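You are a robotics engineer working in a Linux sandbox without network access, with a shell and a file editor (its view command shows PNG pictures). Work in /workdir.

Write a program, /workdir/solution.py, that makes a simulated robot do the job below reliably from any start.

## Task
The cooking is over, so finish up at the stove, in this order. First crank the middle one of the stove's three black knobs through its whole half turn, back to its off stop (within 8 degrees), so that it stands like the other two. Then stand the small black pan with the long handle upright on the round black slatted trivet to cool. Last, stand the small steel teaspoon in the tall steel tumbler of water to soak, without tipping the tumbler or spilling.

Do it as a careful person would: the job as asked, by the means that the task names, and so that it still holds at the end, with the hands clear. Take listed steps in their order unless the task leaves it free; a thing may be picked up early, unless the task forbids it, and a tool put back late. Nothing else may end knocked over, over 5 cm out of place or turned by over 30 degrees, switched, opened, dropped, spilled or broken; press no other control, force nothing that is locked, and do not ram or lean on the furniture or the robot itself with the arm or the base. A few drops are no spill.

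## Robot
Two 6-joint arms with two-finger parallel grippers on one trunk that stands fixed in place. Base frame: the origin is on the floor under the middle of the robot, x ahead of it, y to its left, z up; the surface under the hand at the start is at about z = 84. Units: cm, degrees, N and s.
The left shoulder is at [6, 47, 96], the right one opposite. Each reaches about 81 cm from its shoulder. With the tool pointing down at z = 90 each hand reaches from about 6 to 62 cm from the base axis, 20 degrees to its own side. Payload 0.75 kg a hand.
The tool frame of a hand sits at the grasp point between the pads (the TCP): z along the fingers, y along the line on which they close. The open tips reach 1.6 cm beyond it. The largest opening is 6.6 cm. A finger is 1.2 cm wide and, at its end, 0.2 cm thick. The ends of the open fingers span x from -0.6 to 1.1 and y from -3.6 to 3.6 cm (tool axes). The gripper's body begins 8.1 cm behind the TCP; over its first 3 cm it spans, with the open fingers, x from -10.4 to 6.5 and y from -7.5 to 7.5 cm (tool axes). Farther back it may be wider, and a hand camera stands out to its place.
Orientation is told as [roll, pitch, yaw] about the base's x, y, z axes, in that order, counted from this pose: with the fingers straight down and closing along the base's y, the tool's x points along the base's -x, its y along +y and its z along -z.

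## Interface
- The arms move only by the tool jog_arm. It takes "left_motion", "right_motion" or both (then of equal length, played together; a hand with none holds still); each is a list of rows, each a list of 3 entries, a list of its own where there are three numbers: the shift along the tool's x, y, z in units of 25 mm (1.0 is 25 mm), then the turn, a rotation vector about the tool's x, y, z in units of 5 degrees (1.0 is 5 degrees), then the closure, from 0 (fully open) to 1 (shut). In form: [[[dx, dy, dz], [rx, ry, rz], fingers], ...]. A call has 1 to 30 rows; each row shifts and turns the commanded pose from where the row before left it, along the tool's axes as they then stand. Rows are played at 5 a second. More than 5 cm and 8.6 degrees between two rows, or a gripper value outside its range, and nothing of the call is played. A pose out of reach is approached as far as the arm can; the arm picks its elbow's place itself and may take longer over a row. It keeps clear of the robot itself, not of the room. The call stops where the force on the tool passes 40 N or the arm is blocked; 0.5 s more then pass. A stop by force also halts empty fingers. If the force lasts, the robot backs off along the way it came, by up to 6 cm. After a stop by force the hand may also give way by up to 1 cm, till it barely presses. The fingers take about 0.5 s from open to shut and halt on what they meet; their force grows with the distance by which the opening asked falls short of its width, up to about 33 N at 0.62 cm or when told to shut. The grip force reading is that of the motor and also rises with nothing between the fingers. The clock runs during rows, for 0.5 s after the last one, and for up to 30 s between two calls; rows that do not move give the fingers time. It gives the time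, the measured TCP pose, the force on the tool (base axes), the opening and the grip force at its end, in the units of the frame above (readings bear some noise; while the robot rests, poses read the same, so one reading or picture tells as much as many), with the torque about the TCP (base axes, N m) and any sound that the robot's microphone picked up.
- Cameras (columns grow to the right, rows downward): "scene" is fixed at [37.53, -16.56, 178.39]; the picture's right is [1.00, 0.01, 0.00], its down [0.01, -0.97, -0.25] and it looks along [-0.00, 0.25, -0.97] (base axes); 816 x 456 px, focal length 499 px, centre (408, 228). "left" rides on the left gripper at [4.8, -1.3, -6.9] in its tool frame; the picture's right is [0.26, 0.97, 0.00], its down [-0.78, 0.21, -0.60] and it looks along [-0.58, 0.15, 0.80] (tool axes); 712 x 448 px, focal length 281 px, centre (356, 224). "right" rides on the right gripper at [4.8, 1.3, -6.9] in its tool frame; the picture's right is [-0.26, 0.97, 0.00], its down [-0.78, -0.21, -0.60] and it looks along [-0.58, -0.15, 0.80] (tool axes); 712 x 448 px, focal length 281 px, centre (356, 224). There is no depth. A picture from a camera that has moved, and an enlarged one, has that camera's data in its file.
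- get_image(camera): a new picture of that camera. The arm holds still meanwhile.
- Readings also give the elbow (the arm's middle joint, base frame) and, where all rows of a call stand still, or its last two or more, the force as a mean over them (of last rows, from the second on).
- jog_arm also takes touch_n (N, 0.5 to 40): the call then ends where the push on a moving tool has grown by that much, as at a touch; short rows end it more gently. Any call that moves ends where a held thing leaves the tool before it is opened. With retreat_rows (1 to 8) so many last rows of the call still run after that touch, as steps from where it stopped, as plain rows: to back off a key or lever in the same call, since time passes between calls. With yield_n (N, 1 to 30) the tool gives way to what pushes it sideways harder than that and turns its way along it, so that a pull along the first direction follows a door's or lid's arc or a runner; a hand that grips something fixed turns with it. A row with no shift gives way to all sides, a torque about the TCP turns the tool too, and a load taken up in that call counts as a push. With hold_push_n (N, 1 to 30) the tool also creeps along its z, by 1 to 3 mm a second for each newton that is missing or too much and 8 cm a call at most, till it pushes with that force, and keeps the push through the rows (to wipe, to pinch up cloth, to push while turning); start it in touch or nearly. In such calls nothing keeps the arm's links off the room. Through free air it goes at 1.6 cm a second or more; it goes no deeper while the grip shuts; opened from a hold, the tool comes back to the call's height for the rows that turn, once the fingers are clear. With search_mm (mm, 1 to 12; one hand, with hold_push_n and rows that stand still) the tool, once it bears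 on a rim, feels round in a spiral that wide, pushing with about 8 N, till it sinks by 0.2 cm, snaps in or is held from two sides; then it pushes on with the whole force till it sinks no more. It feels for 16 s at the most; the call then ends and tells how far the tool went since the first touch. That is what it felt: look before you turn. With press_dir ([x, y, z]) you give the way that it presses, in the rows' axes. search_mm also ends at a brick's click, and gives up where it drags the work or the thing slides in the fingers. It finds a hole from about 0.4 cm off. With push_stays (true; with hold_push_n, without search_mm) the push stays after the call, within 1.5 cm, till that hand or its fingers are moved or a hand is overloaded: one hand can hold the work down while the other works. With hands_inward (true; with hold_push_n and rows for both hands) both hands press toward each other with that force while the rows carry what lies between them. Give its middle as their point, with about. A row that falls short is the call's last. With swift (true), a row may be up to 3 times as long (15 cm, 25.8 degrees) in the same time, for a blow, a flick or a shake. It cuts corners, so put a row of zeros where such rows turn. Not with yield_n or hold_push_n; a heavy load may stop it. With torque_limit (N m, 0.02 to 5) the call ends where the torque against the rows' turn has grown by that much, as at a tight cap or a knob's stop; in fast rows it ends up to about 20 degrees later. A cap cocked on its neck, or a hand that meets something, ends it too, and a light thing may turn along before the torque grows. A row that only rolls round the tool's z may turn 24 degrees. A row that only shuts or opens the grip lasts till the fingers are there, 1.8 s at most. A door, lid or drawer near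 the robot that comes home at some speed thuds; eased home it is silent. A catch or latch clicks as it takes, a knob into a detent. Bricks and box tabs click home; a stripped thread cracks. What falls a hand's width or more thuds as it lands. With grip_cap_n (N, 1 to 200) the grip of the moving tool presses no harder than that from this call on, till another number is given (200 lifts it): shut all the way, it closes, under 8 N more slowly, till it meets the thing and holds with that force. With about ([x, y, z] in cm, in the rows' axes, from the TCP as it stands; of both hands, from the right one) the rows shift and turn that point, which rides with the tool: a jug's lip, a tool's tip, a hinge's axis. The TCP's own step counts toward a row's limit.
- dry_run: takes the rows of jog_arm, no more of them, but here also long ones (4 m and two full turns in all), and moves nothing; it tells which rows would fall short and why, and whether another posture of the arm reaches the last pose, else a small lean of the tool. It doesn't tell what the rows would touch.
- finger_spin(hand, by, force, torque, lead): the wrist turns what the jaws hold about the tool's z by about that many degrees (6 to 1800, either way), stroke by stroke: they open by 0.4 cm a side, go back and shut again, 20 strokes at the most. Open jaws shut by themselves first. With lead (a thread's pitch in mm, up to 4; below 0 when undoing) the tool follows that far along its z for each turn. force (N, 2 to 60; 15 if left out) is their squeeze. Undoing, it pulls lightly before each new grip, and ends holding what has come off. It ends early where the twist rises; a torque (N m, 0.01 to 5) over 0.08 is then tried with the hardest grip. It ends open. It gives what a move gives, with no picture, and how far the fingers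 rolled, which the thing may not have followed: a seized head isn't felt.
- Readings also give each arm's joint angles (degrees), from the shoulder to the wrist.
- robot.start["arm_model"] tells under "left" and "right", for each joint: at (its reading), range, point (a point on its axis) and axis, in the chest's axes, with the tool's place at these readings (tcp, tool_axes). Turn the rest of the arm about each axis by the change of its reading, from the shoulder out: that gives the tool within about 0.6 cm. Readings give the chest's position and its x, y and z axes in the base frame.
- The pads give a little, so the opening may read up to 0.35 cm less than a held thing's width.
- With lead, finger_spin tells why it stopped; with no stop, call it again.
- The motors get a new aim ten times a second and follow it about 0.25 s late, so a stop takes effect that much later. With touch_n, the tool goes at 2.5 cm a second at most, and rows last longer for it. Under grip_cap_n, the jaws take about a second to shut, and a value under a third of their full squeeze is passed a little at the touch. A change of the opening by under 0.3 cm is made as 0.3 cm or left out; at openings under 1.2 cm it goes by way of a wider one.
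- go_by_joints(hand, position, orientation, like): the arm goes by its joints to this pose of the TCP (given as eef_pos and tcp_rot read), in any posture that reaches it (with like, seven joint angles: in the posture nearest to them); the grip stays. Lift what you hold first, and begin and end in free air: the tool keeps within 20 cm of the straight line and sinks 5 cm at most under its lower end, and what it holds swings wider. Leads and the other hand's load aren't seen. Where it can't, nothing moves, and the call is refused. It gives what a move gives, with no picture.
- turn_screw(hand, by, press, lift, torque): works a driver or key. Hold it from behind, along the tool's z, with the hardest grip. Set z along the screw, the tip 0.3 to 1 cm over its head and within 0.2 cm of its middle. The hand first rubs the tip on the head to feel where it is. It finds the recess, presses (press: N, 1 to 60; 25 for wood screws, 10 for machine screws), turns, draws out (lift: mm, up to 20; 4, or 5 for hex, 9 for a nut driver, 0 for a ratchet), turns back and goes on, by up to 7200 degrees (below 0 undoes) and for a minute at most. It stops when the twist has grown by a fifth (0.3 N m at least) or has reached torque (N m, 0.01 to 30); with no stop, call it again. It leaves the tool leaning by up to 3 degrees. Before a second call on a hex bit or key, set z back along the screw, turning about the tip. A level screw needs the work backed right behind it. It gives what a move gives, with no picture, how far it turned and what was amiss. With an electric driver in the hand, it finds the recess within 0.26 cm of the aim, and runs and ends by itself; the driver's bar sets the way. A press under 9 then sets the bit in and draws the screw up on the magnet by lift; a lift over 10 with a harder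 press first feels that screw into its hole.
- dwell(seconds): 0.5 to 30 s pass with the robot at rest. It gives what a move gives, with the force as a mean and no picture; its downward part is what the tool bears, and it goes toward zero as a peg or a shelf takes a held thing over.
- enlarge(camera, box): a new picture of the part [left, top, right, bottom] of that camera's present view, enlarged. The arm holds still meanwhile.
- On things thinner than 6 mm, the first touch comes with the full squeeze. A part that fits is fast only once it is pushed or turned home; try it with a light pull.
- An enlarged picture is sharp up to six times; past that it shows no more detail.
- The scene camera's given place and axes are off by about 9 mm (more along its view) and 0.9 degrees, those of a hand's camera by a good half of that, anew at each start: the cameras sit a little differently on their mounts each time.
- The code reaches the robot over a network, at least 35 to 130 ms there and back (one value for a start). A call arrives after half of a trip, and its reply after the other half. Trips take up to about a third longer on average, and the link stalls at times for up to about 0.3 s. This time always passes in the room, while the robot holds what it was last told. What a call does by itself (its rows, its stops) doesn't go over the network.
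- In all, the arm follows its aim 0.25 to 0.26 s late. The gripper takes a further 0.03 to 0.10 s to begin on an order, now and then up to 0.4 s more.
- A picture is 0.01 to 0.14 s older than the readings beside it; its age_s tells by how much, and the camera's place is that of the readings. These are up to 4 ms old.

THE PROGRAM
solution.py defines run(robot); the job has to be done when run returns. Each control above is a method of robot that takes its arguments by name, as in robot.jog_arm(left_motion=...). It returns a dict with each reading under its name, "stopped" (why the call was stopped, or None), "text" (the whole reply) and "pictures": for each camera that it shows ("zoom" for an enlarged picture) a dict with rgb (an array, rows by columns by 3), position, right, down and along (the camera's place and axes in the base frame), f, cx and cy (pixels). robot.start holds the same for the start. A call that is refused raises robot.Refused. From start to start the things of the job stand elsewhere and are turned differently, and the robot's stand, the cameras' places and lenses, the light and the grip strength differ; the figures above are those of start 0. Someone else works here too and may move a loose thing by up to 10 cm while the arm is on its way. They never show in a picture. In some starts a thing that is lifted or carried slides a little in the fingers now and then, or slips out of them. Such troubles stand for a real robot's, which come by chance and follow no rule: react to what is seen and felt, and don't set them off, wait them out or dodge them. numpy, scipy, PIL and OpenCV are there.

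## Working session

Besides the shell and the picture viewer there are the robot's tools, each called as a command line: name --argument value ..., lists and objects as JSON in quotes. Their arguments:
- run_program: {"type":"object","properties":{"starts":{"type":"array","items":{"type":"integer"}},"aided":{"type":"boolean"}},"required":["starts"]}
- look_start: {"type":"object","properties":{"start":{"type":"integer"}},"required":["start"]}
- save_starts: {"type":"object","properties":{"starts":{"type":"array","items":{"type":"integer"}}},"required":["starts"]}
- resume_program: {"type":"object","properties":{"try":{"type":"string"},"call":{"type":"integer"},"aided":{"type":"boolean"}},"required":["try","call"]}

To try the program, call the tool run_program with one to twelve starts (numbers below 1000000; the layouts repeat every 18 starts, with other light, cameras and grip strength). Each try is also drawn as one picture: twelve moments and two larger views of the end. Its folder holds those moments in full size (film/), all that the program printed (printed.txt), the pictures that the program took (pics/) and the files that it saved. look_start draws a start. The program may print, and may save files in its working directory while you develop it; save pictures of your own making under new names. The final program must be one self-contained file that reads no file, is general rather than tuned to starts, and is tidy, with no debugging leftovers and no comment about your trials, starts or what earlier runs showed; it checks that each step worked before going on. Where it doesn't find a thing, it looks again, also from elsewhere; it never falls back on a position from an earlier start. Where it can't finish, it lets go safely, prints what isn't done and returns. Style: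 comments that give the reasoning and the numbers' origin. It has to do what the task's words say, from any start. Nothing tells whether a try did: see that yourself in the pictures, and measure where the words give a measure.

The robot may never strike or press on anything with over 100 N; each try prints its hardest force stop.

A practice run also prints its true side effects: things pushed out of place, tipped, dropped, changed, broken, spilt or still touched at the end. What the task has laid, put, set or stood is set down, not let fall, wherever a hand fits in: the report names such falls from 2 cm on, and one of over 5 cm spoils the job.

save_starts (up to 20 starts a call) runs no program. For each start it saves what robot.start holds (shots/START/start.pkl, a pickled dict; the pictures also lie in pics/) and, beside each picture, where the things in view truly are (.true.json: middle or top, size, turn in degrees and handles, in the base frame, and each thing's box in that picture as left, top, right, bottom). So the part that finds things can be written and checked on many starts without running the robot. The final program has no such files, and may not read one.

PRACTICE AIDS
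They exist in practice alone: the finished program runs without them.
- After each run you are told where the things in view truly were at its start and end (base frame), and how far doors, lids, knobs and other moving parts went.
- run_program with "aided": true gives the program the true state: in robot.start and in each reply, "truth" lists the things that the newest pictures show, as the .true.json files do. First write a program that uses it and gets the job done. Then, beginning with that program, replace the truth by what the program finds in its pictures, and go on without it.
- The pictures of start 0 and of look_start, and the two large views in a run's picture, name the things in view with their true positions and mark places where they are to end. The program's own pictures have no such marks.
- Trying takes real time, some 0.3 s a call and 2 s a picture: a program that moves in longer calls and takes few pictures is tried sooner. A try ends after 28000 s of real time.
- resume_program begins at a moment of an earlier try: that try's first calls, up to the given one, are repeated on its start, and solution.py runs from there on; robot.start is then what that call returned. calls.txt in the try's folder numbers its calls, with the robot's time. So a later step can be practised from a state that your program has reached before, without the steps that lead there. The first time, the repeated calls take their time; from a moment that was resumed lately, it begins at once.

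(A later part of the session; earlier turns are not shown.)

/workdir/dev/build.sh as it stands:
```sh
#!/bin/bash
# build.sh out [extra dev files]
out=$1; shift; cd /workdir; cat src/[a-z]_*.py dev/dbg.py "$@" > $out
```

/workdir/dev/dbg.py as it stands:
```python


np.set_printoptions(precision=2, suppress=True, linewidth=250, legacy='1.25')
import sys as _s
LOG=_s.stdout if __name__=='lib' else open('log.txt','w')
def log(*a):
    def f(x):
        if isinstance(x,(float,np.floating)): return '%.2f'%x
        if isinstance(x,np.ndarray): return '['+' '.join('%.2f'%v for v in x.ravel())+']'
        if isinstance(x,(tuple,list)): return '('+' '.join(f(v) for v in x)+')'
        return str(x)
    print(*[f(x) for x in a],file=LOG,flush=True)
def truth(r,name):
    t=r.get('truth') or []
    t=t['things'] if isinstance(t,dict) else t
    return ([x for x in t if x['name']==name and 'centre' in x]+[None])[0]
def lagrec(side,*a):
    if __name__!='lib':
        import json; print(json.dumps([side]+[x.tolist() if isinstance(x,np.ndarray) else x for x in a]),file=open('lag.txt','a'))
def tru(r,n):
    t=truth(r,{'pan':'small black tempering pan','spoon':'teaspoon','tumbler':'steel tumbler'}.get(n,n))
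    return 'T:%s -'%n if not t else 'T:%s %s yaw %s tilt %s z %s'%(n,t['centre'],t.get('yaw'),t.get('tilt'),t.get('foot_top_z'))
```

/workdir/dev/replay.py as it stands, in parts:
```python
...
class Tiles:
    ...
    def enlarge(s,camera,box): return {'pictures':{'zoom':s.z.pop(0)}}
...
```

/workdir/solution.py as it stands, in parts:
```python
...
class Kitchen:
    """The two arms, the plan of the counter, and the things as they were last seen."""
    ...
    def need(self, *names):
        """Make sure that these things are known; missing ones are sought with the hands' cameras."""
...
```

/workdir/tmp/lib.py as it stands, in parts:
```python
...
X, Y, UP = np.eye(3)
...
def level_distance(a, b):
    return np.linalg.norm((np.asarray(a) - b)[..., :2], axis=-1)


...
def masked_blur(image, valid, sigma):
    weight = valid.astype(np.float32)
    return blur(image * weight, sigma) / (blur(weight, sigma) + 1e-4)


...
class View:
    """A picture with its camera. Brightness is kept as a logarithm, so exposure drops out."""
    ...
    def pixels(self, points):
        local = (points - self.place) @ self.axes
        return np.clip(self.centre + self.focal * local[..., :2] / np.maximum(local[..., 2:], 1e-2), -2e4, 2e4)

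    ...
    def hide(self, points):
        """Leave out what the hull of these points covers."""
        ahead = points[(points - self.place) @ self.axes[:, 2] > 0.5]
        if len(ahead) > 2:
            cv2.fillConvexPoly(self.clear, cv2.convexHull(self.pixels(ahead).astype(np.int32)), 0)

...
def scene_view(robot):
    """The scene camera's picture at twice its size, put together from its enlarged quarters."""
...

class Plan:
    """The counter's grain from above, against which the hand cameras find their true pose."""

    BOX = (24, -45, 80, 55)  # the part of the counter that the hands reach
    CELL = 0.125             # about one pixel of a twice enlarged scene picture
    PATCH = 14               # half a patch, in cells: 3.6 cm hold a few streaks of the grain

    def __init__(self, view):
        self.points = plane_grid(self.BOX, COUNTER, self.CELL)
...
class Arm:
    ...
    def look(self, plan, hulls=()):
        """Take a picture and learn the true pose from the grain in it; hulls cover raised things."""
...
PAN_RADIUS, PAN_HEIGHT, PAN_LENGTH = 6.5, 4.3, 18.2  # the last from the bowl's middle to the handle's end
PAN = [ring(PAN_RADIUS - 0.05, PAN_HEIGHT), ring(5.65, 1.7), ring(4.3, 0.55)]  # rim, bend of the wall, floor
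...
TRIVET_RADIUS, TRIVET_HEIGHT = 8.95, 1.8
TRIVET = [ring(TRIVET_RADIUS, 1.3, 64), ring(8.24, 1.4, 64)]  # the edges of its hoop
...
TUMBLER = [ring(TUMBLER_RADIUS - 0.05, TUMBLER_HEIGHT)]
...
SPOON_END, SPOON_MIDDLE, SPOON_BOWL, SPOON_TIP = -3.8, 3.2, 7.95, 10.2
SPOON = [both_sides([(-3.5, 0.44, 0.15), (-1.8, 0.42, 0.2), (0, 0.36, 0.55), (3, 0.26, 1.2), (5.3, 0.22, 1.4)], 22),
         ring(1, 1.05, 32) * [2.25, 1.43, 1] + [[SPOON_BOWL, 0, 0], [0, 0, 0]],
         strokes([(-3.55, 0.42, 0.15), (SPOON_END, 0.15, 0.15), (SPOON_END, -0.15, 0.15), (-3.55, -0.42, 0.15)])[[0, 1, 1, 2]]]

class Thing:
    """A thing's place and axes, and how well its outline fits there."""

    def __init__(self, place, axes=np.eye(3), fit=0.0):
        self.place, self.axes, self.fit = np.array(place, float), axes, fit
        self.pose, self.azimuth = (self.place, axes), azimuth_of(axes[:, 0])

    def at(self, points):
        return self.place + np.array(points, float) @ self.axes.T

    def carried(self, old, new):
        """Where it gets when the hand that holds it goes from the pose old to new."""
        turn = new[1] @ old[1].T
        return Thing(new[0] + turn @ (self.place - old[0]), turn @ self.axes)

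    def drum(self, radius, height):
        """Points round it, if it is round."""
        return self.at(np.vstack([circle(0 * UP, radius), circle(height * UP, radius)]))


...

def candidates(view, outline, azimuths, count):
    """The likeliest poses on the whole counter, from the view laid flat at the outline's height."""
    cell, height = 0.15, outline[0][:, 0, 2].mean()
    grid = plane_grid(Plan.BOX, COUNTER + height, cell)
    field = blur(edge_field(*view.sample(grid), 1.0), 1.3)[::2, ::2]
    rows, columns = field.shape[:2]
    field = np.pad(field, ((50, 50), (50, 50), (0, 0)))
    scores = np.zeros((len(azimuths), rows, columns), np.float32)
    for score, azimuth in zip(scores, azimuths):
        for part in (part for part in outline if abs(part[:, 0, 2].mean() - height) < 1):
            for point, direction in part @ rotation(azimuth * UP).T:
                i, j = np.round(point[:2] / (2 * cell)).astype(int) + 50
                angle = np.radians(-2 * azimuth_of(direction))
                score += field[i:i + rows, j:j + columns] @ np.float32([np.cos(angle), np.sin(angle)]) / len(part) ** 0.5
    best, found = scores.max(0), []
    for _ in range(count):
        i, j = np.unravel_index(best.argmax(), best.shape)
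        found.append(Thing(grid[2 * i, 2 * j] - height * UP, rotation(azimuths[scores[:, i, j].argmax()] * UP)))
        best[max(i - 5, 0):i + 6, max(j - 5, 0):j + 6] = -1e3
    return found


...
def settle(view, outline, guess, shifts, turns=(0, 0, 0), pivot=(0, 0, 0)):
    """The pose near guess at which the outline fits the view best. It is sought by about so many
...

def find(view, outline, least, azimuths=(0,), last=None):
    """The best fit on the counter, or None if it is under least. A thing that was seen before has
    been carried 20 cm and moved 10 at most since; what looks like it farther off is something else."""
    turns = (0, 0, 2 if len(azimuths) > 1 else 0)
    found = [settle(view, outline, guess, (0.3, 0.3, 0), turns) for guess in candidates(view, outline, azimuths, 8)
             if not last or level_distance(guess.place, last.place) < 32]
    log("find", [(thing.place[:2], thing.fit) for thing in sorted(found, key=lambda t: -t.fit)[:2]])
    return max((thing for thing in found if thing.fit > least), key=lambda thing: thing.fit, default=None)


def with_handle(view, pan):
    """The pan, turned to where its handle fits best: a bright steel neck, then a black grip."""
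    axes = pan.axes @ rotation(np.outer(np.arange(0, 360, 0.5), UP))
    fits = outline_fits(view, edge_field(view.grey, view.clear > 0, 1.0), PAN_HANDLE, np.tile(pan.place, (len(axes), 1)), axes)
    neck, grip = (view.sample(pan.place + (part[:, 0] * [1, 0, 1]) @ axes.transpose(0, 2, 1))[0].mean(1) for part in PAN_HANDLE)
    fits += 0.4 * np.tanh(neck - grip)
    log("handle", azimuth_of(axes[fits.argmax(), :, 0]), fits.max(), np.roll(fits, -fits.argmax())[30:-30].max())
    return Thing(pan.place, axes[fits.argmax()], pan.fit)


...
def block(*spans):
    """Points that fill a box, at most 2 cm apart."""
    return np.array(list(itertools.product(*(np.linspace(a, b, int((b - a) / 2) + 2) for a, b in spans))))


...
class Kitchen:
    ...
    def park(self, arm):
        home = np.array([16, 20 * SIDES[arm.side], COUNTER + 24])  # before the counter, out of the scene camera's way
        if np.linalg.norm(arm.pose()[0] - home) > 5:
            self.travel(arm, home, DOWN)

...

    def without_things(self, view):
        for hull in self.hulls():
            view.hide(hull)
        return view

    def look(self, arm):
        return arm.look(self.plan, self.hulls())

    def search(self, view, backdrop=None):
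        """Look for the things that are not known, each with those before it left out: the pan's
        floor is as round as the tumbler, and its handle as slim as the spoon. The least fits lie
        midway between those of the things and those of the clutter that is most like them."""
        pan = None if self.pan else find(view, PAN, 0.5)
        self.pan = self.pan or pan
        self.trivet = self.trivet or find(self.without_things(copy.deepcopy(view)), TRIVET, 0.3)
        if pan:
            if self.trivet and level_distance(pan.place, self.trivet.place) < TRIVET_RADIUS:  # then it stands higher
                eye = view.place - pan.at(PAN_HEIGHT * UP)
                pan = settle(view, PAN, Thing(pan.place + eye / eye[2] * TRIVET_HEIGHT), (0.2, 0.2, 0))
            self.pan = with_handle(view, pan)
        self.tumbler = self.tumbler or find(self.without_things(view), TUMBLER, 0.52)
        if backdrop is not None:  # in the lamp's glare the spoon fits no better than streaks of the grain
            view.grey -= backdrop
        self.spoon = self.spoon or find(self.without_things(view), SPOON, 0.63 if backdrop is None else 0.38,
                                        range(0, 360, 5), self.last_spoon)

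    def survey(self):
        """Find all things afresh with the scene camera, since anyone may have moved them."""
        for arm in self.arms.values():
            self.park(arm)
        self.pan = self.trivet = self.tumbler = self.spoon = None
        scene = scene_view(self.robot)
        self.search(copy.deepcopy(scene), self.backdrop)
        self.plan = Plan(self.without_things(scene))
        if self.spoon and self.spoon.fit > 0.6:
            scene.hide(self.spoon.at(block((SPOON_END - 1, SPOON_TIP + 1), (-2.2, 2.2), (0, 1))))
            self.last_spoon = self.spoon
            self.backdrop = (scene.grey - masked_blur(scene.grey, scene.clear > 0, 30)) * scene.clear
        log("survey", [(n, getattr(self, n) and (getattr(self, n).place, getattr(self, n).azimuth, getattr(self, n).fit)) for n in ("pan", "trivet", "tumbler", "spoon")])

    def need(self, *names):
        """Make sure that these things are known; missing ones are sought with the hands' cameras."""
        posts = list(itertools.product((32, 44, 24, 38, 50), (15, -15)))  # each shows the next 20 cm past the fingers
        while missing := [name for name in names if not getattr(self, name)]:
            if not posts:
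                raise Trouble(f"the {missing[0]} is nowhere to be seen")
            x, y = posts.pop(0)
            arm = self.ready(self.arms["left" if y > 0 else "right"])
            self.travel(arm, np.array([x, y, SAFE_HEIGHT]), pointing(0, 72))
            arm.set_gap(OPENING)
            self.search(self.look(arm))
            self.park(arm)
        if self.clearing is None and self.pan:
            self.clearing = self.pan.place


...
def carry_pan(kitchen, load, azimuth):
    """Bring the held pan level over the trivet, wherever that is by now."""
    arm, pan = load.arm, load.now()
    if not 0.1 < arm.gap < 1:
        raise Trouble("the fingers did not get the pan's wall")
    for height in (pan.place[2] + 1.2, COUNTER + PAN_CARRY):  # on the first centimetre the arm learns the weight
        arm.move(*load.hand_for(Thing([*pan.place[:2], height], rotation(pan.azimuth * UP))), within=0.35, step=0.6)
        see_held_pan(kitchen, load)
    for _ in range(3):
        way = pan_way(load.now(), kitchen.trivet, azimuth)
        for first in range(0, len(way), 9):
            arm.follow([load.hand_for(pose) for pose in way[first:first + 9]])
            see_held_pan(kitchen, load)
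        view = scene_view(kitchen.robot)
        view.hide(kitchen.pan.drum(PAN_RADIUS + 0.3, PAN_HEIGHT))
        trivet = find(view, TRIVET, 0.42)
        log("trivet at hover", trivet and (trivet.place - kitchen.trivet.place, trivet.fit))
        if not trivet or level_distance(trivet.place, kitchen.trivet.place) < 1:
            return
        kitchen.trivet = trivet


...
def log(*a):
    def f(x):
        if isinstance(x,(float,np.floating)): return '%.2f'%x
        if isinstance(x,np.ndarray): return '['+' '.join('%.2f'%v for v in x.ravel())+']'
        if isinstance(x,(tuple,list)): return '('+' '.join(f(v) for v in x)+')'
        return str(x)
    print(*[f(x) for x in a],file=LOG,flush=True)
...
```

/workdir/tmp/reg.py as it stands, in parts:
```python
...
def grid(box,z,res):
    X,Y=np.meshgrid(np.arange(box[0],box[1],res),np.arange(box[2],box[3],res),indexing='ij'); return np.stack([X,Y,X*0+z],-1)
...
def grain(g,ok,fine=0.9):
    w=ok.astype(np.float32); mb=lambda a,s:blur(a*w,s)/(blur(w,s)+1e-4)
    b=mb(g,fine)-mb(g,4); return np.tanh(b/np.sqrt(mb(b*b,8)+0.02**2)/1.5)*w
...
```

```bash
cd /workdir && python3 - <<'E'
import re
p='src/f_things.py'; s=open(p).read()
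s=s.replace('''def candidates(view, outline, azimuths, count):
    """The likeliest poses on the whole counter, from the view laid flat at the outline's height."""
''','''def candidates(view, outline, azimuths, around):
    """The eight likeliest poses, from the view laid flat at the outline's height."""
''')
s=s.replace('''    best, found = scores.max(0), []
    for _ in range(count):
''','''    best, found = scores.max(0), []
    if around is not None:
        best[level_distance(grid[::2, ::2], around) > SEARCH_RADIUS] = -1e3
    for _ in range(8):
''')
a=s.index('def find(view'); b=s.index('def with_handle')
s=s[:a]+'''def find(view, outline, around=None):
    """The likeliest poses on the whole counter, or only around that place; the best fit first."""
    azimuths, turn = (range(0, 360, 5), 2) if outline is SPOON else ((0,), 0)  # the others are round
    found = [settle(view, outline, guess, (0.3, 0.3, 0), (0, 0, turn)) for guess in candidates(view, outline, azimuths, around)]
    log("find", [(thing.place[:2], thing.fit) for thing in sorted(found, key=lambda t: -t.fit)[:2]])
    return sorted(found, key=lambda thing: -thing.fit)


def best_of(things, least):
    return max((thing for thing in things if thing.fit > least), key=lambda thing: thing.fit, default=None)


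'''+s[b:]
s=s.replace('''

class Thing:''','''# A thing is carried 20 cm and moved 10 at most between two looks of the scene camera; and a hand
# camera sees the counter farther off so flat that any edge of the stove passes for a spoon.
SEARCH_RADIUS = 31


class Thing:''')
open(p,'w').write(s)

p='src/c_view.py'; s=open(p).read()
s=s.replace('''class Plan:''','''def close_up(robot, scene, point):
    """The scene camera's picture round this point, enlarged five times; scene is its scene_view."""
    size = np.array(scene.grey.shape[::-1]) // 2
    corner = np.clip(scene.pixels(point) / 2 - size / 10, 0, size - size // 5).astype(int)
    return View(robot.enlarge(camera="scene", box=np.r_[corner, corner + size // 5].tolist())["pictures"]["zoom"])


class Plan:''')
open(p,'w').write(s)

p='src/i_pan.py'; s=open(p).read()
s=s.replace("trivet = find(view, TRIVET, 0.42)","trivet = best_of(find(view, TRIVET), 0.42)")
open(p,'w').write(s)

p='src/g_kitchen.py'; s=open(p).read()
a=s.index('    def search(self'); b=s.index('        log("survey"')
s=s[:a]+'''    def search(self, view, around=None):
        """Look for the round things that are not known, each with those before it left out: the
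        pan's floor is as round as the tumbler. The least fits, here and for the spoon, lie midway
        between those of the things and those of the clutter that is most like them."""
        pan = None if self.pan else best_of(find(view, PAN, around), 0.5)
        self.pan = self.pan or pan
        self.trivet = self.trivet or best_of(find(self.without_things(view), TRIVET, around), 0.3)
        if pan:
            if self.trivet and level_distance(pan.place, self.trivet.place) < TRIVET_RADIUS:  # then it stands higher
                eye = view.place - pan.at(PAN_HEIGHT * UP)
                pan = settle(view, PAN, Thing(pan.place + eye / eye[2] * TRIVET_HEIGHT), (0.2, 0.2, 0))
            self.pan = with_handle(view, pan)
        self.tumbler = self.tumbler or best_of(find(self.without_things(view), TUMBLER, around), 0.52)

    def sight_spoon(self, scene):
        """In the lamp's glare the spoon fits no better than tongs or streaks of the grain. So all
        that stays is subtracted; until that is known, the likeliest places are enlarged."""
        view, last = self.without_things(scene), self.last_spoon
        if last:
            view.grey -= self.backdrop
            spoon = best_of(find(view, SPOON, last.place), 0.38)
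        else:
            spoon = best_of([settle(close_up(self.robot, scene, guess.at(SPOON_MIDDLE * X)), SPOON, guess, (0.2, 0.2, 0), (0, 0, 1.5))
                             for guess in find(view, SPOON)[:5]], 0.69)
        if spoon and (spoon.fit > 0.6 or level_distance(spoon.place, last.place) < 0.5):
            view.hide(spoon.at(block((SPOON_END - 1, SPOON_TIP + 1), (-2.2, 2.2), (0, 1))))
            self.last_spoon, self.backdrop = spoon, (scene.grey - masked_blur(scene.grey, view.clear > 0, 30)) * view.clear
        return spoon

    def survey(self):
        """Find all things afresh with the scene camera, since anyone may have moved them."""
        for arm in self.arms.values():
            self.park(arm)
        self.pan = self.trivet = self.tumbler = None
        scene = scene_view(self.robot)
        self.search(scene)
        self.spoon = self.sight_spoon(scene)
        self.plan = Plan(self.without_things(scene))
'''+s[b:]
s=s.replace('''    def without_things(self, view):
        for hull''','''    def without_things(self, view):
        view = copy.deepcopy(view)
        for hull''')
s=s.replace('''            self.search(self.look(arm))
''','''            view = self.look(arm)
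            self.search(view, view.place)
            self.spoon = self.spoon or best_of(find(self.without_things(view), SPOON, view.place), 0.69)
''')
open(p,'w').write(s)
E
grep -n "without_things" src/*.py; dev/build.sh tmp/lib.py; sed -n 25,42p src/f_things.py | cut -c1-150; cat src/h_knob.py src/e_knobfind.py
```

```text
src/g_kitchen.py:107:    def without_things(self, view):
src/g_kitchen.py:122:        self.trivet = self.trivet or best_of(find(self.without_things(view), TRIVET, around), 0.3)
src/g_kitchen.py:128:        self.tumbler = self.tumbler or best_of(find(self.without_things(view), TUMBLER, around), 0.52)
src/g_kitchen.py:133:        view, last = self.without_things(scene), self.last_spoon
src/g_kitchen.py:153:        self.plan = Plan(self.without_things(scene))
src/g_kitchen.py:168:            self.spoon = self.spoon or best_of(find(self.without_things(view), SPOON, view.place), 0.69)
TRIVET = [ring(TRIVET_RADIUS, 1.3, 64), ring(8.24, 1.4, 64)]  # the edges of its hoop
TUMBLER_RADIUS, TUMBLER_HEIGHT, TUMBLER_FLOOR = 3.8, 10.4, 0.4
TUMBLER = [ring(TUMBLER_RADIUS - 0.05, TUMBLER_HEIGHT)]
# The spoon's point is where it is gripped, 3.8 cm from the handle's end: the last 3 cm lie too
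# flat on the counter, and the rest of its length must reach the tumbler's floor.
SPOON_END, SPOON_MIDDLE, SPOON_BOWL, SPOON_TIP = -3.8, 3.2, 7.95, 10.2
SPOON = [both_sides([(-3.5, 0.44, 0.15), (-1.8, 0.42, 0.2), (0, 0.36, 0.55), (3, 0.26, 1.2), (5.3, 0.22, 1.4)], 22),
         ring(1, 1.05, 32) * [2.25, 1.43, 1] + [[SPOON_BOWL, 0, 0], [0, 0, 0]],
         strokes([(-3.55, 0.42, 0.15), (SPOON_END, 0.15, 0.15), (SPOON_END, -0.15, 0.15), (-3.55, -0.42, 0.15)])[[0, 1, 1, 2]]]
# A thing is carried 20 cm and moved 10 at most between two looks of the scene camera; and a hand
# camera sees the counter farther off so flat that any edge of the stove passes for a spoon.
SEARCH_RADIUS = 31


class Thing:
    """A thing's place and axes, and how well its outline fits there."""

    def __init__(self, place, axes=np.eye(3), fit=0.0):
# ---------------------------------------------------------------------------- step 1: the knob

def knob_pose(knob, slant, phase, depth):
    """The hand before the knob: fingertips depth behind the wing's front, rolled by phase.

    slant is the fingers' azimuth off the knob's axis and their dip. The hand cannot lie along
    the axis, as that is nearer to the counter than the gripper is thick; so it turns the knob
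    like a universal joint, its pads kept along a line that turns about the knob's axis.
    """
    axis, z = heading(knob.azimuth), heading(knob.azimuth + slant[0], slant[1])
    y = unit(np.cross(rotation(phase * axis) @ UP, z))
    touch = knob.front + (depth - 0.7 * z @ axis) * axis  # the pads bear about 0.7 cm behind the tips
    return touch - (TIP - 0.7) * z, np.column_stack([np.cross(y, z), y, z])


def stroke_range(arm):
    """The phases between which the pads lie within some 20 degrees of flat; beyond, they bind."""
    return (-65, 38) if arm.side == "left" else (-38, 65)


def knob_slant(arm, knob):
    """The least slant at which the arm can make a stroke, or None. At a dip of 26 the gripper's
    body, 7.5 cm thick from 8.1 cm behind the TCP on, passes 2 cm over the counter."""
    def worst_strain(slant):
        return max(arm.strain(*knob_pose(knob, slant, phase, depth))
                   for phase, depth in itertools.product(stroke_range(arm), (-2.0, 1.9)))

    slants = itertools.product(np.arange(0, -23, -2) * SIDES[arm.side], (26, 28, 30, 33))
    best = min(slants, key=lambda slant: max(worst_strain(slant), 0.5) + np.hypot(*slant) / 20)
    return best if worst_strain(best) < 1.1 else None


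def inspect_knob(kitchen, arm, knob):
    """Measure the knob from close by, where all three marks show past the open fingers."""
    arm.set_gap(OPENING)
    for back, above, azimuth in ((7.5, 4.8, -8), (10.5, 7.5, -8), (9.0, 6.0, 0), (13.0, 9.0, -14)):
        place = knob.front - back * heading(knob.azimuth) + above * UP
        arm.move(place, pointing(knob.azimuth + azimuth * SIDES[arm.side], 32), within=0.8)
        seen = find_knob(kitchen.look(arm))
        log("inspect TRUE", (truth(arm.reply, "middle gas knob") or {}).get("now"))
        if seen and np.linalg.norm(seen.front - knob.front) < 2:
            return seen
    raise Trouble("the knobs' marks cannot be seen")


def knob_stroke(arm, knob, slant, deeper):
    """Take the wing by its faces or by its ends, whichever lies right, and turn it some way."""
    lowest, highest = stroke_range(arm)
    first = (-knob.left - lowest) % 90 + lowest
    by_ends = round((first + knob.left) / 90) % 2 == 0
    last = min(highest, first + knob.left + 12)  # 12 degrees over the stop take up the play; the light grip gives
    # The wing is 4.1 by 1.75 cm and stands 2.2 cm out of a round boss as wide as it is long. Its
    # ends are rounded and need a deep grip. On its faces the slant puts one fingertip 0.8 cm deeper
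    # than the middle, and that one has to stay before the boss and within its rim.
    gap, width, depth = (6.0, 4.1, 2.4 + deeper) if by_ends else (3.4, 1.75, 1.25 + deeper)
    arm.set_gap(gap)
    arm.move(*knob_pose(knob, slant, first, -2.5), within=0.4)
    arm.move(*knob_pose(knob, slant, first, -0.4), within=0.3, step=0.8)
    arm.move(*knob_pose(knob, slant, first, depth), step=0.4, tries=1, free=False)
    arm.set_gap(0, grip_cap_n=14)
    log("stroke", first, last, by_ends, slant, "gap", arm.gap, arm.reading["left_gripper_force"])
    if width - 0.5 < arm.gap < width + 1.1:
        for _ in range(3):  # only the wrist rolls, so that the stiff joints do not strain against the knob
            place, axes = arm.pose()
            roll = rotation_vector(axes.T @ knob_pose(knob, slant, last, depth)[1]) * UP
            if arm.move(place, axes @ rotation(roll), step=1, tries=1, free=False):
                break
        log("turned", arm.gap, "F", arm.reading["left_ft_force"], "T", arm.reading["left_torque"], "TRUE", (truth(arm.reading, "middle gas knob") or {}).get("now"))
    arm.set_gap(gap)
    arm.move(arm.pose()[0] - (depth + 2.5) * heading(knob.azimuth), step=0.8, tries=1, free=False)


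def turn_knob_off(kitchen):
    """Turn the knob stroke by stroke; True once its mark is seen at the off stop."""
    # Look toward the back of the counter from points along it, with the hand of that side.
    for y, ahead in ((15, 52), (-15, 52), (35, 52), (-35, 52), (12, 57), (-12, 57)):
        arm = kitchen.ready(kitchen.arms["left" if y > 0 else "right"])
        pose = np.array([ahead, y, COUNTER + (16 if y > 0 else 19)]), pointing(-10 * np.sign(y), 38)
        kitchen.travel(arm, *pose)
        arm.move(*pose, within=2)
        knob = find_knob(kitchen.look(arm))
        slant = knob and knob_slant(arm, knob)
        if slant:
            break
        kitchen.park(arm)
    else:
        raise Trouble("no knob within reach is to be seen")
    knob, misses = inspect_knob(kitchen, arm, knob), 0
    for _ in range(10):  # a half turn takes three strokes
        if knob.left < 3:  # well within the 8 degrees allowed
            return True
        before = knob.left
        knob_stroke(arm, knob, slant, (0, -0.35, 0.25)[misses % 3])  # a grip that failed is not repeated as it was
        knob = inspect_knob(kitchen, arm, knob)
        misses = misses + 1 if knob.left > before - 4 else 0
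    raise Trouble(f"the knob is still {knob.left:.0f} degrees from its stop")




# -------------------------------------------------------------------------- seeing the knobs

KNOB_HEIGHT = COUNTER + 4.9
KNOB_PITCH = 11.05                    # from one knob to the next
MARK_RADIUS, MARK_LENGTH = 1.24, 0.8  # the white mark on the front of each knob's flat wing


class Knob:
    """The middle knob: where its axis leaves the wing's front, that axis' azimuth, and the angle
    that is left to the off stop (clockwise; the mark goes from the left over the top)."""

    def __init__(self, front, azimuth, left):
        self.front, self.azimuth, self.left = front, azimuth, left


def bright_bars(view):
    """Small white bars on a dark ground: their middles and half lengths in pixels, and their light."""
    grey = np.exp(blur(view.grey, 0.6))
    ground = cv2.morphologyEx(grey, cv2.MORPH_OPEN, np.ones((11, 11)))
    light, peak = grey - ground, cv2.dilate(grey, np.ones((9, 9)))
    bright = (light > 0.45 * (peak - ground)) & (peak > 2 * ground + 15) & (view.clear > 0)
    count, labels, boxes, _ = cv2.connectedComponentsWithStats(bright.astype(np.uint8))
    bars = []
    for label in range(1, count):
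        left, top, width, height, area = boxes[label]
        if 6 <= area <= 400:
            rows, columns = np.nonzero(labels[top:top + height, left:left + width] == label)
            pixels, weights = np.column_stack([columns + left, rows + top]), light[rows + top, columns + left].clip(1)
            (narrow, wide), directions = np.linalg.eigh(np.cov(pixels.T, aweights=weights, bias=True))
            if wide > 2.5 * narrow and area > 0.7 * 12 * np.sqrt(wide * max(narrow, 0)):  # slim and solid, unlike letters
                bars.append([*np.average(pixels, 0, weights), *directions[:, 1] * np.sqrt(3 * wide), weights.max()])
    return np.reshape(bars, (-1, 5))


def find_knob(view):
    """Fit the three marks in a hand camera's view; None unless all three fit.

    Black knobs on a black panel show nothing else well. The outer two marks give the row's
    place, and the middle one's step out of their line gives its angle to a degree or two.
    Glints and lettering fail on their length, direction or light.
    """
    def misfit(state, seen):
        axes = rotation(state[3] * UP) @ rotation(state[4] * X)
        pointers = np.array([-Y, rotation(-state[5] * X) @ -Y, -Y]) @ axes.T
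        middles = state[:3] + np.outer([-KNOB_PITCH, 0, KNOB_PITCH], axes[:, 1]) + MARK_RADIUS * pointers
        pixels = view.pixels(middles)
        halves = view.pixels(middles + pointers * MARK_LENGTH / 2) - pixels
        along = np.abs(np.sum(seen[:, 2:4] * halves, 1)) / np.sum(halves ** 2, 1) - 1
        across = (seen[:, 2] * halves[:, 1] - seen[:, 3] * halves[:, 0]) / np.sum(halves ** 2, 1)
        dimmer = np.log(seen[:, 4] / seen[:, 4].max())
        priors = [(state[2] - KNOB_HEIGHT) / 0.4, state[3] / 4, state[4] / 0.6]
        return np.concatenate([along / 0.15, across / 0.15, dimmer / 0.3, priors, (pixels - seen[:, :2]).ravel() / 0.6])

    bars, fits = bright_bars(view), []
    rays = np.array([view.ray(bar[:2]) for bar in bars])
    for i, j in itertools.permutations(range(len(bars)), 2):
        if not 15 < azimuth_of(rays[j]) - azimuth_of(rays[i]) < 130:
            continue
        depths = np.linalg.solve(np.column_stack([-rays[i, :2], rays[j, :2]]), [0, 2 * KNOB_PITCH])
        outer = view.place + depths[:, None] * rays[[i, j]]
        if depths.min() < 5 or np.abs(outer[:, 2] - KNOB_HEIGHT).max() > 1.8:
            continue
        front = outer.mean(0) + MARK_RADIUS * Y
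        if np.abs(misfit(np.r_[front, 0, 0, 0], bars[[i, i, j]])[[0, 2, 3, 5, 6, 8]]).max() > 4:
            continue
        for k in np.flatnonzero(np.linalg.norm(np.cross(rays, front - view.place), axis=1) < MARK_RADIUS + 1.5):
            seen = bars[[i, k, j]]
            state = min((np.r_[front, 0, 0, left] for left in range(0, 181, 20)), key=lambda s: np.abs(misfit(s, seen)).sum())
            fits.append(least_squares(misfit, state, args=(seen,), x_scale=[1, 1, 1, 3, 3, 30], max_nfev=15))
    fits = sorted((fit for fit in fits if -12 < fit.x[5] < 192), key=lambda fit: fit.cost)
    log("knob", len(bars), len(fits), [(f.cost, f.x) for f in fits[:2]])
    if fits and fits[0].cost < 6:
        return Knob(fits[0].x[:3], fits[0].x[3], fits[0].x[5])
    return None
```

```bash
cd /workdir && python3 - <<'E'
p='src/f_things.py'; s=open(p).read()
blk='''# A thing is carried 20 cm and moved 10 at most between two looks of the scene camera; and a hand
# camera sees the counter farther off so flat that any edge of the stove passes for a spoon.
SEARCH_RADIUS = 31
'''
s=s.replace(blk,'\n'+blk)
open(p,'w').write(s)
E
cat > dev/probe_need.py <<'E'


def run(robot):
    K = Kitchen(robot)
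    K.survey()
    for name in ("spoon", "tumbler", "pan", "trivet"):
        was = getattr(K, name)
        setattr(K, name, None)
        try:
            K.need(name)
            now = getattr(K, name)
            log("NEED", name, was.place, was.azimuth, now.place, now.azimuth, now.fit)
        except Trouble as t:
            log("NEED", name, t)
        setattr(K, name, was)
E
dev/build.sh solution.py dev/probe_need.py; grep -n "STOP" -B6 -A6 runs/026_start19/log.txt runs/026_start25/log.txt runs/026_start33/log.txt -h | cut -c1-260
```

```text
46-left  move [64.16 18.44 93.59] miss [0.09 -0.07 -0.10] [-0.17 -0.17 0.12] sag [0.08 -0.08 0.04 0.23 -0.02 -0.50] F (3.90 -2.40 -2.80)
47-left look 98.20 fix ([0.00 -0.00 -0.00] [0.00 -0.03 -0.01]) shift [0.38 -0.35 -0.14] tilt [-1.06 -0.68 -1.53] roll 1.00 (90 0.35 40) gap 6.56
48-knob 40 78 ((1.89 [71.67 18.48 88.78 -0.75 -0.09 55.55]) (21.53 [75.45 19.77 90.15 0.80 -0.44 16.57]))
49-inspect TRUE 56.60
50-left  move [67.83 18.53 89.27] miss [-0.07 -0.08 0.16] [-0.03 0.04 0.11] sag [0.02 0.02 0.05 0.01 -0.11 -0.22] F (-0.30 -0.40 -0.50)
51-left  move [69.93 18.50 89.27] miss [-0.15 -0.06 -0.05] [-0.14 0.43 -0.09] sag [0.01 0.18 -0.19 -0.34 0.04 -0.02] F (-3.40 3.00 -0.30)
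52:left STOP stopped in row 10 (left hand): the force on the tool passed its limit at 40 N (the readings are from after the stop); the commanded pose is now the measured one (-1.60 -1.20 2.10)
53-left  move [72.73 18.47 89.27] miss [-0.41 -0.06 -0.15] [-0.78 0.05 -0.78] sag [0.01 0.18 -0.19 -0.34 0.04 -0.02] F (-1.60 -1.20 2.10)
54-stroke -55.55 12.00 True (0 33) gap 4.84 12.30
55-left  move [72.36 18.34 89.09] miss [-0.02 -0.09 -0.10] [0.31 -0.14 -3.13] sag [0.01 0.18 -0.19 -0.34 0.04 -0.02] F (6.60 -6.00 0.10)
56-turned 4.38 F (6.60 -6.00 0.10) T (-0.54 0.41 0.89) TRUE -0.00
57-left  move [67.47 18.40 88.88] miss [0.03 0.13 -0.58] [0.28 0.06 0.41] sag [0.01 0.18 -0.19 -0.34 0.04 -0.02] F (7.90 -4.50 -3.40)
58-left  move [64.17 18.58 93.58] miss [0.03 -0.10 -0.48] [0.22 0.18 0.46] sag [0.01 -0.13 -0.19 -0.01 0.28 -0.12] F (4.20 -2.80 -2.10)
--
121-see spoon 0.81 [0.16 -0.15 0.00] -53.74 -2.78 T:spoon [51.1, -6.6, 84.7] yaw -54.0 tilt 0 z [84.0, 85.4]
122-left  move [48.07 -3.89 87.35] miss [0.01 0.03 0.15] [-0.13 0.00 0.07] sag [-0.02 -0.04 0.08 -0.08 -0.38 0.17] F (-1.70 -0.40 -1.00)
123-left  move [48.07 -3.89 85.15] miss [0.07 -0.14 0.40] [0.07 -0.60 0.05] sag [-0.02 -0.04 0.08 -0.08 -0.38 0.17] F (-2.10 4.30 1.10)
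124-spoon gripped 0.68 [0.00 -0.19 0.01] T:spoon [51.0, -6.6, 84.7] yaw -53.0 tilt 0 z [84.0, 85.4]
125-left  move [48.07 -3.89 87.15] miss [-0.06 -0.06 -0.01] [0.04 -0.39 -0.09] sag [-0.02 0.04 -0.18 -0.13 0.05 0.14] F (7.20 -9.50 -0.10)
126-lifted 0.68 T:spoon [50.9, -6.5, 86.3] yaw -53.0 tilt 0 z [85.6, 87.0]
127:left STOP stopped in row 10 (left hand): the held thing left the tool; the commanded pose is now the measured one (-4.90 5.90 -1.50)
128-carried 0.00 T:spoon [47.9, -3.5, 84.7] yaw -44.0 tilt 5 z [83.9, 85.5]
129-left  move [41.50 0.40 92.42] miss [-0.11 0.02 -0.37] [0.12 0.39 0.39] sag [-0.03 -0.10 -0.29 -0.35 0.14 0.49] F (-1.60 3.80 -3.40)
130-left T:spoon [47.9, -3.5, 84.7] yaw -44.0 tilt 5 z [83.9, 85.5]
131-left  move [41.40 0.42 105.00] miss [-0.01 -0.08 0.08] [-0.10 -0.10 -0.00] sag [-0.03 -0.16 -0.13 -0.22 0.05 0.38] F (6.60 -10.10 4.70)
132-left swing 211.00 [16.00 20.00 108.00] [0.28 -0.36 -0.13] None (69.70 -12.80 0.00 99.70 -1.20 92.20 70.00)
133-find (([35.49 27.51] 0.79) ([33.80 27.30] 0.38))
--
121-see spoon 0.76 [0.32 -0.41 0.01] -47.12 -13.34 T:spoon [51.5, -6.6, 84.7] yaw -47.0 tilt 13 z [83.7, 85.8]
122-left  move [48.90 -4.68 87.35] miss [0.01 0.01 -0.02] [-0.22 0.05 -0.19] sag [-0.03 -0.06 -0.03 0.22 -0.09 -0.28] F (9.40 -10.50 0.20)
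123-left  move [48.90 -4.68 85.15] miss [0.02 -0.11 0.19] [-0.04 -0.15 0.27] sag [-0.03 -0.06 -0.03 0.22 -0.09 -0.28] F (-3.40 4.30 -1.50)
124-spoon gripped 0.67 [0.03 -0.11 -0.19] T:spoon [51.4, -6.7, 84.7] yaw -50.0 tilt 14 z [83.6, 85.8]
125-left  move [48.90 -4.68 87.15] miss [-0.03 0.00 -0.46] [-0.01 0.15 0.19] sag [-0.03 -0.29 -0.11 0.26 0.13 -0.21] F (12.00 -14.30 -1.20)
126-lifted 0.67 T:spoon [51.3, -6.6, 86.0] yaw -50.0 tilt 14 z [84.9, 87.2]
127:left STOP stopped in row 6 (left hand): the held thing left the tool; the commanded pose is now the measured one (-4.80 5.10 -0.90)
128-carried 0.00 T:spoon [49.0, -5.7, 84.7] yaw -48.0 tilt 18 z [83.6, 85.9]
129-left  move [44.14 -1.52 92.52] miss [-0.17 0.13 -0.68] [-0.24 0.70 0.07] sag [-0.10 -0.52 -0.36 0.48 0.13 -0.47] F (0.50 -0.60 -2.20)
130-left T:spoon [49.0, -5.7, 84.7] yaw -48.0 tilt 18 z [83.6, 85.9]
131-left  move [43.98 -1.40 105.00] miss [-0.20 0.00 0.17] [0.43 -0.10 0.16] sag [-0.10 -0.27 -0.59 0.20 0.24 -0.22] F (-2.50 2.70 -4.00)
132-left swing 212.60 [16.00 20.00 108.00] [0.27 -0.41 -0.17] None (68.60 -14.10 0.00 101.10 0.30 93.30 68.40)
133-find (([36.10 26.20] 0.68) ([34.87 26.44] 0.35))
```

run_program --starts '[26,31]' --aided true

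```text
start 26: the program ran to its end; ended at 55 s after 46 calls; force stops 0; side effects: none; picture: runs/028_start26/film.png
truly, at the start (base frame, cm): middle gas knob middle [72.7, 12.4, 88.9], turned to 180.0 degrees (shut 0.0, open 180.0); small black tempering pan middle [42.0, -1.7, 87.3], turned -90.0 degrees; trivet top [38.0, 28.0, 85.8], turned -90.0 degrees; teaspoon middle [55.0, -5.0, 84.7], turned -90.0 degrees; steel tumbler middle [44.0, -17.0, 89.2], turned -90.0 degrees; trivet middle [38.0, 28.0, 84.9], turned -90.0 degrees; lighter plunger middle [60.1, -3.6, 85.0], slid to -0.0 (shut 0.0, open 1.4); steel gas lighter middle [68.0, -5.5, 84.9], turned 166.0 degrees; kitchen scale middle [40.0, -42.0, 84.9], turned -86.0 degrees; left gas knob middle [72.7, 23.3, 88.9], turned to -0.0 degrees (shut 0.0, open 180.0); pot tongs handle middle [66.0, 40.9, 85.3], turned to -6.0 degrees (shut -6.0, open 35.0); right gas knob middle [72.7, 1.2, 88.9], turned to -0.0 degrees (shut 0.0, open 180.0); steel pot tongs middle [63.6, 42.2, 85.6], turned 151.0 degrees; kitchen scale tare button middle [31.8, -48.1, 85.9], slid to -0.0 (shut 0.0, open 0.2); tall steel besan tin lid middle [65.0, -40.0, 96.5], turned -90.0 degrees
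truly, at the end (base frame, cm): middle gas knob middle [72.7, 12.4, 88.9], turned to 180.0 degrees (shut 0.0, open 180.0); small black tempering pan middle [42.0, -1.7, 87.3], turned -90.0 degrees; trivet top [38.0, 28.0, 85.8], turned -90.0 degrees; teaspoon middle [55.0, -5.0, 84.7], turned -90.0 degrees; tumbler top [44.0, -17.0, 84.4], turned -90.0 degrees; trivet middle [38.0, 28.0, 84.9], turned -90.0 degrees; steel tumbler middle [44.0, -17.0, 89.2], turned -90.0 degrees; kitchen scale tare button middle [31.8, -48.1, 85.9], slid to -0.0 (shut 0.0, open 0.2); kitchen scale middle [40.0, -42.0, 84.9], turned -86.0 degrees
truly, parts that move: middle gas knob turns from 0 (shut) to 180 (open) degrees: 180 at the start, 180 to 180 on the way, 180 at the end; lighter plunger slides from 0 (shut) to 14 (open) mm: -0 at the start, -0 to -0 on the way, -0 at the end; left gas knob turns from 0 (shut) to 180 (open) degrees: -0 at the start, -0 to -0 on the way, -0 at the end; pot tongs handle turns from -6 (shut) to 35 (open) degrees: -6 at the start, -6 to -6 on the way, -6 at the end; right gas knob turns from 0 (shut) to 180 (open) degrees: -0 at the start, -0 to -0 on the way, -0 at the end; kitchen scale tare button slides from 0 (shut) to 2 (open) mm: -0 at the start, -0 to -0 on the way, -0 at the end

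start 31: the program ran to its end; ended at 57 s after 46 calls; force stops 0; side effects: none; picture: runs/028_start31/film.png
truly, at the start (base frame, cm): middle gas knob middle [72.7, 17.4, 88.9], turned to 180.0 degrees (shut 0.0, open 180.0); small black tempering pan middle [42.0, 3.3, 87.3], turned -90.0 degrees; trivet top [38.0, 33.0, 85.8], turned -90.0 degrees; teaspoon middle [55.0, 0.0, 84.7], turned -90.0 degrees; steel tumbler middle [44.0, -12.0, 89.2], turned -90.0 degrees; trivet middle [38.0, 33.0, 84.9], turned -90.0 degrees; pot tongs handle middle [66.0, 45.9, 85.3], turned to -6.0 degrees (shut -6.0, open 35.0); steel pot tongs middle [63.6, 47.2, 85.6], turned 151.0 degrees; lighter plunger middle [60.1, 1.4, 85.0], slid to -0.0 (shut 0.0, open 1.4); kitchen scale middle [40.0, -37.0, 84.9], turned -86.0 degrees; left gas knob middle [72.7, 28.3, 88.9], turned to -0.0 degrees (shut 0.0, open 180.0); steel gas lighter middle [68.0, -0.5, 84.9], turned 166.0 degrees; kitchen scale tare button middle [31.8, -43.1, 85.9], slid to -0.0 (shut 0.0, open 0.2); tall steel besan tin lid middle [65.0, -35.0, 96.5], turned -90.0 degrees; wooden spoon middle [83.3, 37.2, 102.8], turned -116.0 degrees; steel almond bowl middle [56.5, 68.5, 86.0], turned -90.0 degrees
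truly, at the end (base frame, cm): middle gas knob middle [72.7, 17.4, 88.9], turned to 180.0 degrees (shut 0.0, open 180.0); small black tempering pan middle [42.0, 3.3, 87.3], turned -90.0 degrees; trivet top [38.0, 33.0, 85.8], turned -90.0 degrees; teaspoon middle [55.0, 0.0, 84.7], turned -90.0 degrees; tumbler top [44.0, -12.0, 84.4], turned -90.0 degrees; trivet middle [38.0, 33.0, 84.9], turned -90.0 degrees; steel tumbler middle [44.0, -12.0, 89.2], turned -90.0 degrees; kitchen scale tare button middle [31.8, -43.1, 85.9], slid to -0.0 (shut 0.0, open 0.2); kitchen scale middle [40.0, -37.0, 84.9], turned -86.0 degrees
truly, parts that move: middle gas knob turns from 0 (shut) to 180 (open) degrees: 180 at the start, 180 to 180 on the way, 180 at the end; pot tongs handle turns from -6 (shut) to 35 (open) degrees: -6 at the start, -6 to -6 on the way, -6 at the end; lighter plunger slides from 0 (shut) to 14 (open) mm: -0 at the start, -0 to -0 on the way, -0 at the end; left gas knob turns from 0 (shut) to 180 (open) degrees: -0 at the start, -0 to -0 on the way, -0 at the end; kitchen scale tare button slides from 0 (shut) to 2 (open) mm: -0 at the start, -0 to -0 on the way, -0 at the end; right gas knob turns from 0 (shut) to 180 (open) degrees: -0 at the start, -0 to -0 on the way, -0 at the end
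```

```bash
cd /workdir && dev/build.sh solution.py; grep -h "^NEED\|^survey\|^find" runs/028_*/log.txt | cut -c1-200; grep -h -B4 "^stroke" runs/026_start19/log.txt | grep -v "^knob" | cut -c1-220; grep -h "^inspect\|^turned\|^knob" runs/026_start19/log.txt | cut -c1-150
```

```text
find (([40.88 4.05] 0.77) ([42.95 3.48] 0.46))
find (([36.42 28.37] 0.69) ([37.17 28.03] 0.54))
find (([43.22 -17.29] 0.80) ([47.80 2.41] 0.57))
find (([54.28 -1.73] 0.61) ([54.22 47.26] 0.53))
survey ((pan ([40.88 4.05 84.00] -88.50 0.77)) (trivet ([36.42 28.37 84.00] 0.00 0.69)) (tumbler ([43.22 -17.29 84.00] 0.00 0.80)) (spoon ([54.25 -1.67 84.00] -89.59 0.81)))
find (([45.31 20.26] 0.39) ([45.23 18.25] 0.37))
find (([39.13 -34.16] 0.63) ([41.15 -33.98] 0.57))
find (([54.25 -1.86] 0.85) ([66.62 12.14] 0.53))
NEED spoon [54.25 -1.67 84.00] -89.59 [54.25 -1.86 84.00] -88.96 0.85
find (([49.37 10.30] 0.44) ([52.13 8.86] 0.43))
find (([43.33 -17.17] 0.72) ([43.77 -20.96] 0.39))
NEED tumbler [43.22 -17.29 84.00] 0.00 [43.33 -17.17 84.00] 0.00 0.72
find (([40.95 3.97] 0.63) ([40.73 4.61] 0.33))
NEED pan [40.88 4.05 84.00] -88.50 [40.95 3.97 84.00] -88.50 0.63
find (([36.65 28.21] 0.49) ([36.65 28.21] 0.49))
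NEED trivet [36.42 28.37 84.00] 0.00 [36.65 28.21 84.00] 0.00 0.49
find (([42.02 9.30] 0.76) ([43.68 8.56] 0.48))
find (([37.66 33.07] 0.73) ([38.54 32.70] 0.52))
find (([44.12 -11.31] 0.85) ([65.88 -3.56] 0.44))
find (([54.68 3.54] 0.65) ([55.17 51.13] 0.62))
survey ((pan ([42.02 9.30 84.00] -90.00 0.76)) (trivet ([37.66 33.07 84.00] 0.00 0.73)) (tumbler ([44.12 -11.31 84.00] 0.00 0.85)) (spoon ([54.70 3.56 84.00] -88.48 0.75)))
find (([46.25 25.82] 0.39) ([56.22 12.02] 0.39))
find (([52.85 -25.13] 0.54) ([52.19 -19.36] 0.45))
find (([54.60 3.64] 0.79) ([66.22 12.11] 0.54))
NEED spoon [54.70 3.56 84.00] -88.48 [54.60 3.64 84.00] -90.07 0.79
find (([52.68 27.33] 0.39) ([54.37 10.98] 0.35))
find (([43.39 -11.59] 0.87) ([54.12 -8.66] 0.49))
NEED tumbler [44.12 -11.31 84.00] 0.00 [43.39 -11.59 84.00] 0.00 0.87
find (([41.97 9.25] 0.61) ([36.63 29.20] 0.31))
NEED pan [42.02 9.30 84.00] -90.00 [41.97 9.25 84.00] -91.00 0.61
find (([38.01 33.28] 0.74) ([38.01 33.28] 0.74))
NEED trivet [37.66 33.07 84.00] 0.00 [38.01 33.28 84.00] 0.00 0.74
inspect TRUE 180.00
left  move [67.82 18.45 89.31] miss [-0.05 0.08 -0.09] [0.07 0.22 -0.04] sag [0.11 0.16 -0.13 -0.41 0.18 0.36] F (-2.50 1.90 -1.60)
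left  move [69.92 18.44 89.31] miss [0.01 0.02 -0.24] [-0.26 0.23 -0.26] sag [0.09 -0.04 0.07 -0.54 -0.02 0.29] F (2.80 -0.80 -3.40)
left  move [72.72 18.42 89.31] miss [0.01 0.09 0.04] [-0.35 -0.27 0.01] sag [0.09 -0.04 0.07 -0.54 -0.02 0.29] F (16.80 -11.10 -1.70)
stroke 0.11 38 True (0 33) gap 4.07 12.60
--
inspect TRUE 143.30
left  move [67.82 18.42 89.31] miss [-0.08 0.09 -0.10] [-0.12 -0.01 -0.27] sag [0.11 0.01 -0.17 -0.03 0.02 -0.33] F (0.50 -0.70 -1.20)
left  move [69.92 18.42 89.31] miss [-0.09 -0.07 0.02] [-0.04 -0.11 0.15] sag [0.01 0.04 -0.21 0.09 -0.11 -0.40] F (-4.50 4.90 -0.80)
left  move [71.57 18.41 89.31] miss [-0.11 -0.22 0.16] [0.07 0.19 -0.24] sag [0.01 0.04 -0.21 0.09 -0.11 -0.40] F (3.50 -3.70 -0.10)
stroke -54.41 38 False (0 33) gap 3.21 11.80
--
inspect TRUE 143.10
left  move [67.82 18.43 89.28] miss [-0.10 -0.01 0.12] [-0.26 0.15 -0.27] sag [0.09 0.14 -0.23 -0.20 0.00 -0.12] F (-6.90 4.00 -2.20)
left  move [69.92 18.42 89.28] miss [0.09 -0.03 0.09] [0.24 0.02 -0.11] sag [0.12 0.12 -0.14 -0.14 0.10 -0.20] F (2.70 -1.30 -1.50)
left  move [71.22 18.42 89.28] miss [-0.01 0.00 -0.06] [-0.07 0.04 0.15] sag [0.12 0.12 -0.14 -0.14 0.10 -0.20] F (1.80 -1.60 -1.00)
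stroke -54.13 38 False (0 33) gap 2.38 13.40
--
left  move [67.83 18.53 89.27] miss [-0.07 -0.08 0.16] [-0.03 0.04 0.11] sag [0.02 0.02 0.05 0.01 -0.11 -0.22] F (-0.30 -0.40 -0.50)
left  move [69.93 18.50 89.27] miss [-0.15 -0.06 -0.05] [-0.14 0.43 -0.09] sag [0.01 0.18 -0.19 -0.34 0.04 -0.02] F (-3.40 3.00 -0.30)
left STOP stopped in row 10 (left hand): the force on the tool passed its limit at 40 N (the readings are from after the stop); the commanded pose is now the measured one (-1.60 -1.20 2.10)
left  move [72.73 18.47 89.27] miss [-0.41 -0.06 -0.15] [-0.78 0.05 -0.78] sag [0.01 0.18 -0.19 -0.34 0.04 -0.02] F (-1.60 -1.20 2.10)
stroke -55.55 12.00 True (0 33) gap 4.84 12.30
knob 55 7 ((1.67 [71.70 18.43 88.77 -0.61 -0.14 179.13]) (17.34 [76.13 20.27 89.56 -1.47 0.18 5.81]))
knob 41 135 ((1.76 [71.67 18.43 88.82 -0.35 0.01 179.89]) (5.75 [72.61 20.67 89.45 0.52 0.03 51.85]))
inspect TRUE 180.00
turned 4.60 F (-0.20 -3.00 0.70) T (-0.28 -0.22 0.57) TRUE 143.30
knob 37 116 ((1.95 [71.66 18.41 88.82 -0.16 0.05 144.41]) (16.83 [71.80 18.19 89.35 3.25 -2.26 168.72]))
inspect TRUE 143.30
knob 43 92 ((1.70 [71.66 18.42 88.79 -0.13 0.07 144.13]) (16.84 [71.81 18.19 89.32 3.38 -2.24 168.69]))
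inspect TRUE 143.10
turned 2.16 F (5.00 -4.90 -0.40) T (-0.39 -0.09 0.12) TRUE 56.60
knob 40 78 ((1.89 [71.67 18.48 88.78 -0.75 -0.09 55.55]) (21.53 [75.45 19.77 90.15 0.80 -0.44 16.57]))
inspect TRUE 56.60
turned 4.38 F (6.60 -6.00 0.10) T (-0.54 0.41 0.89) TRUE -0.00
knob 43 156 ((2.22 [71.78 18.49 88.79 -0.84 -0.10 0.18]) (13.29 [70.63 19.63 89.88 -2.41 -0.58 -4.40]))
inspect TRUE -0.00
```

```bash
cd /workdir && for r in runs/02[4-6]_*; do grep -B1 "^stroke" $r/log.txt | grep -v "^--" | paste - - | awk -v r=${r:5} '{s=$0; sub(/.*miss /,"",s); split(s,a,"]"); f=$0; sub(/.*F \(/,"",f); sub(/\).*stroke/," |",f); print r, a[1], f}'; done | grep True | awk '{printf "%s %s F %s %s | %s (%s %s gap %s\n",$1,$2,$5,$6,$9,$12,$13,$15}' | column -c 220
```

```text
bash: column: command not found
```

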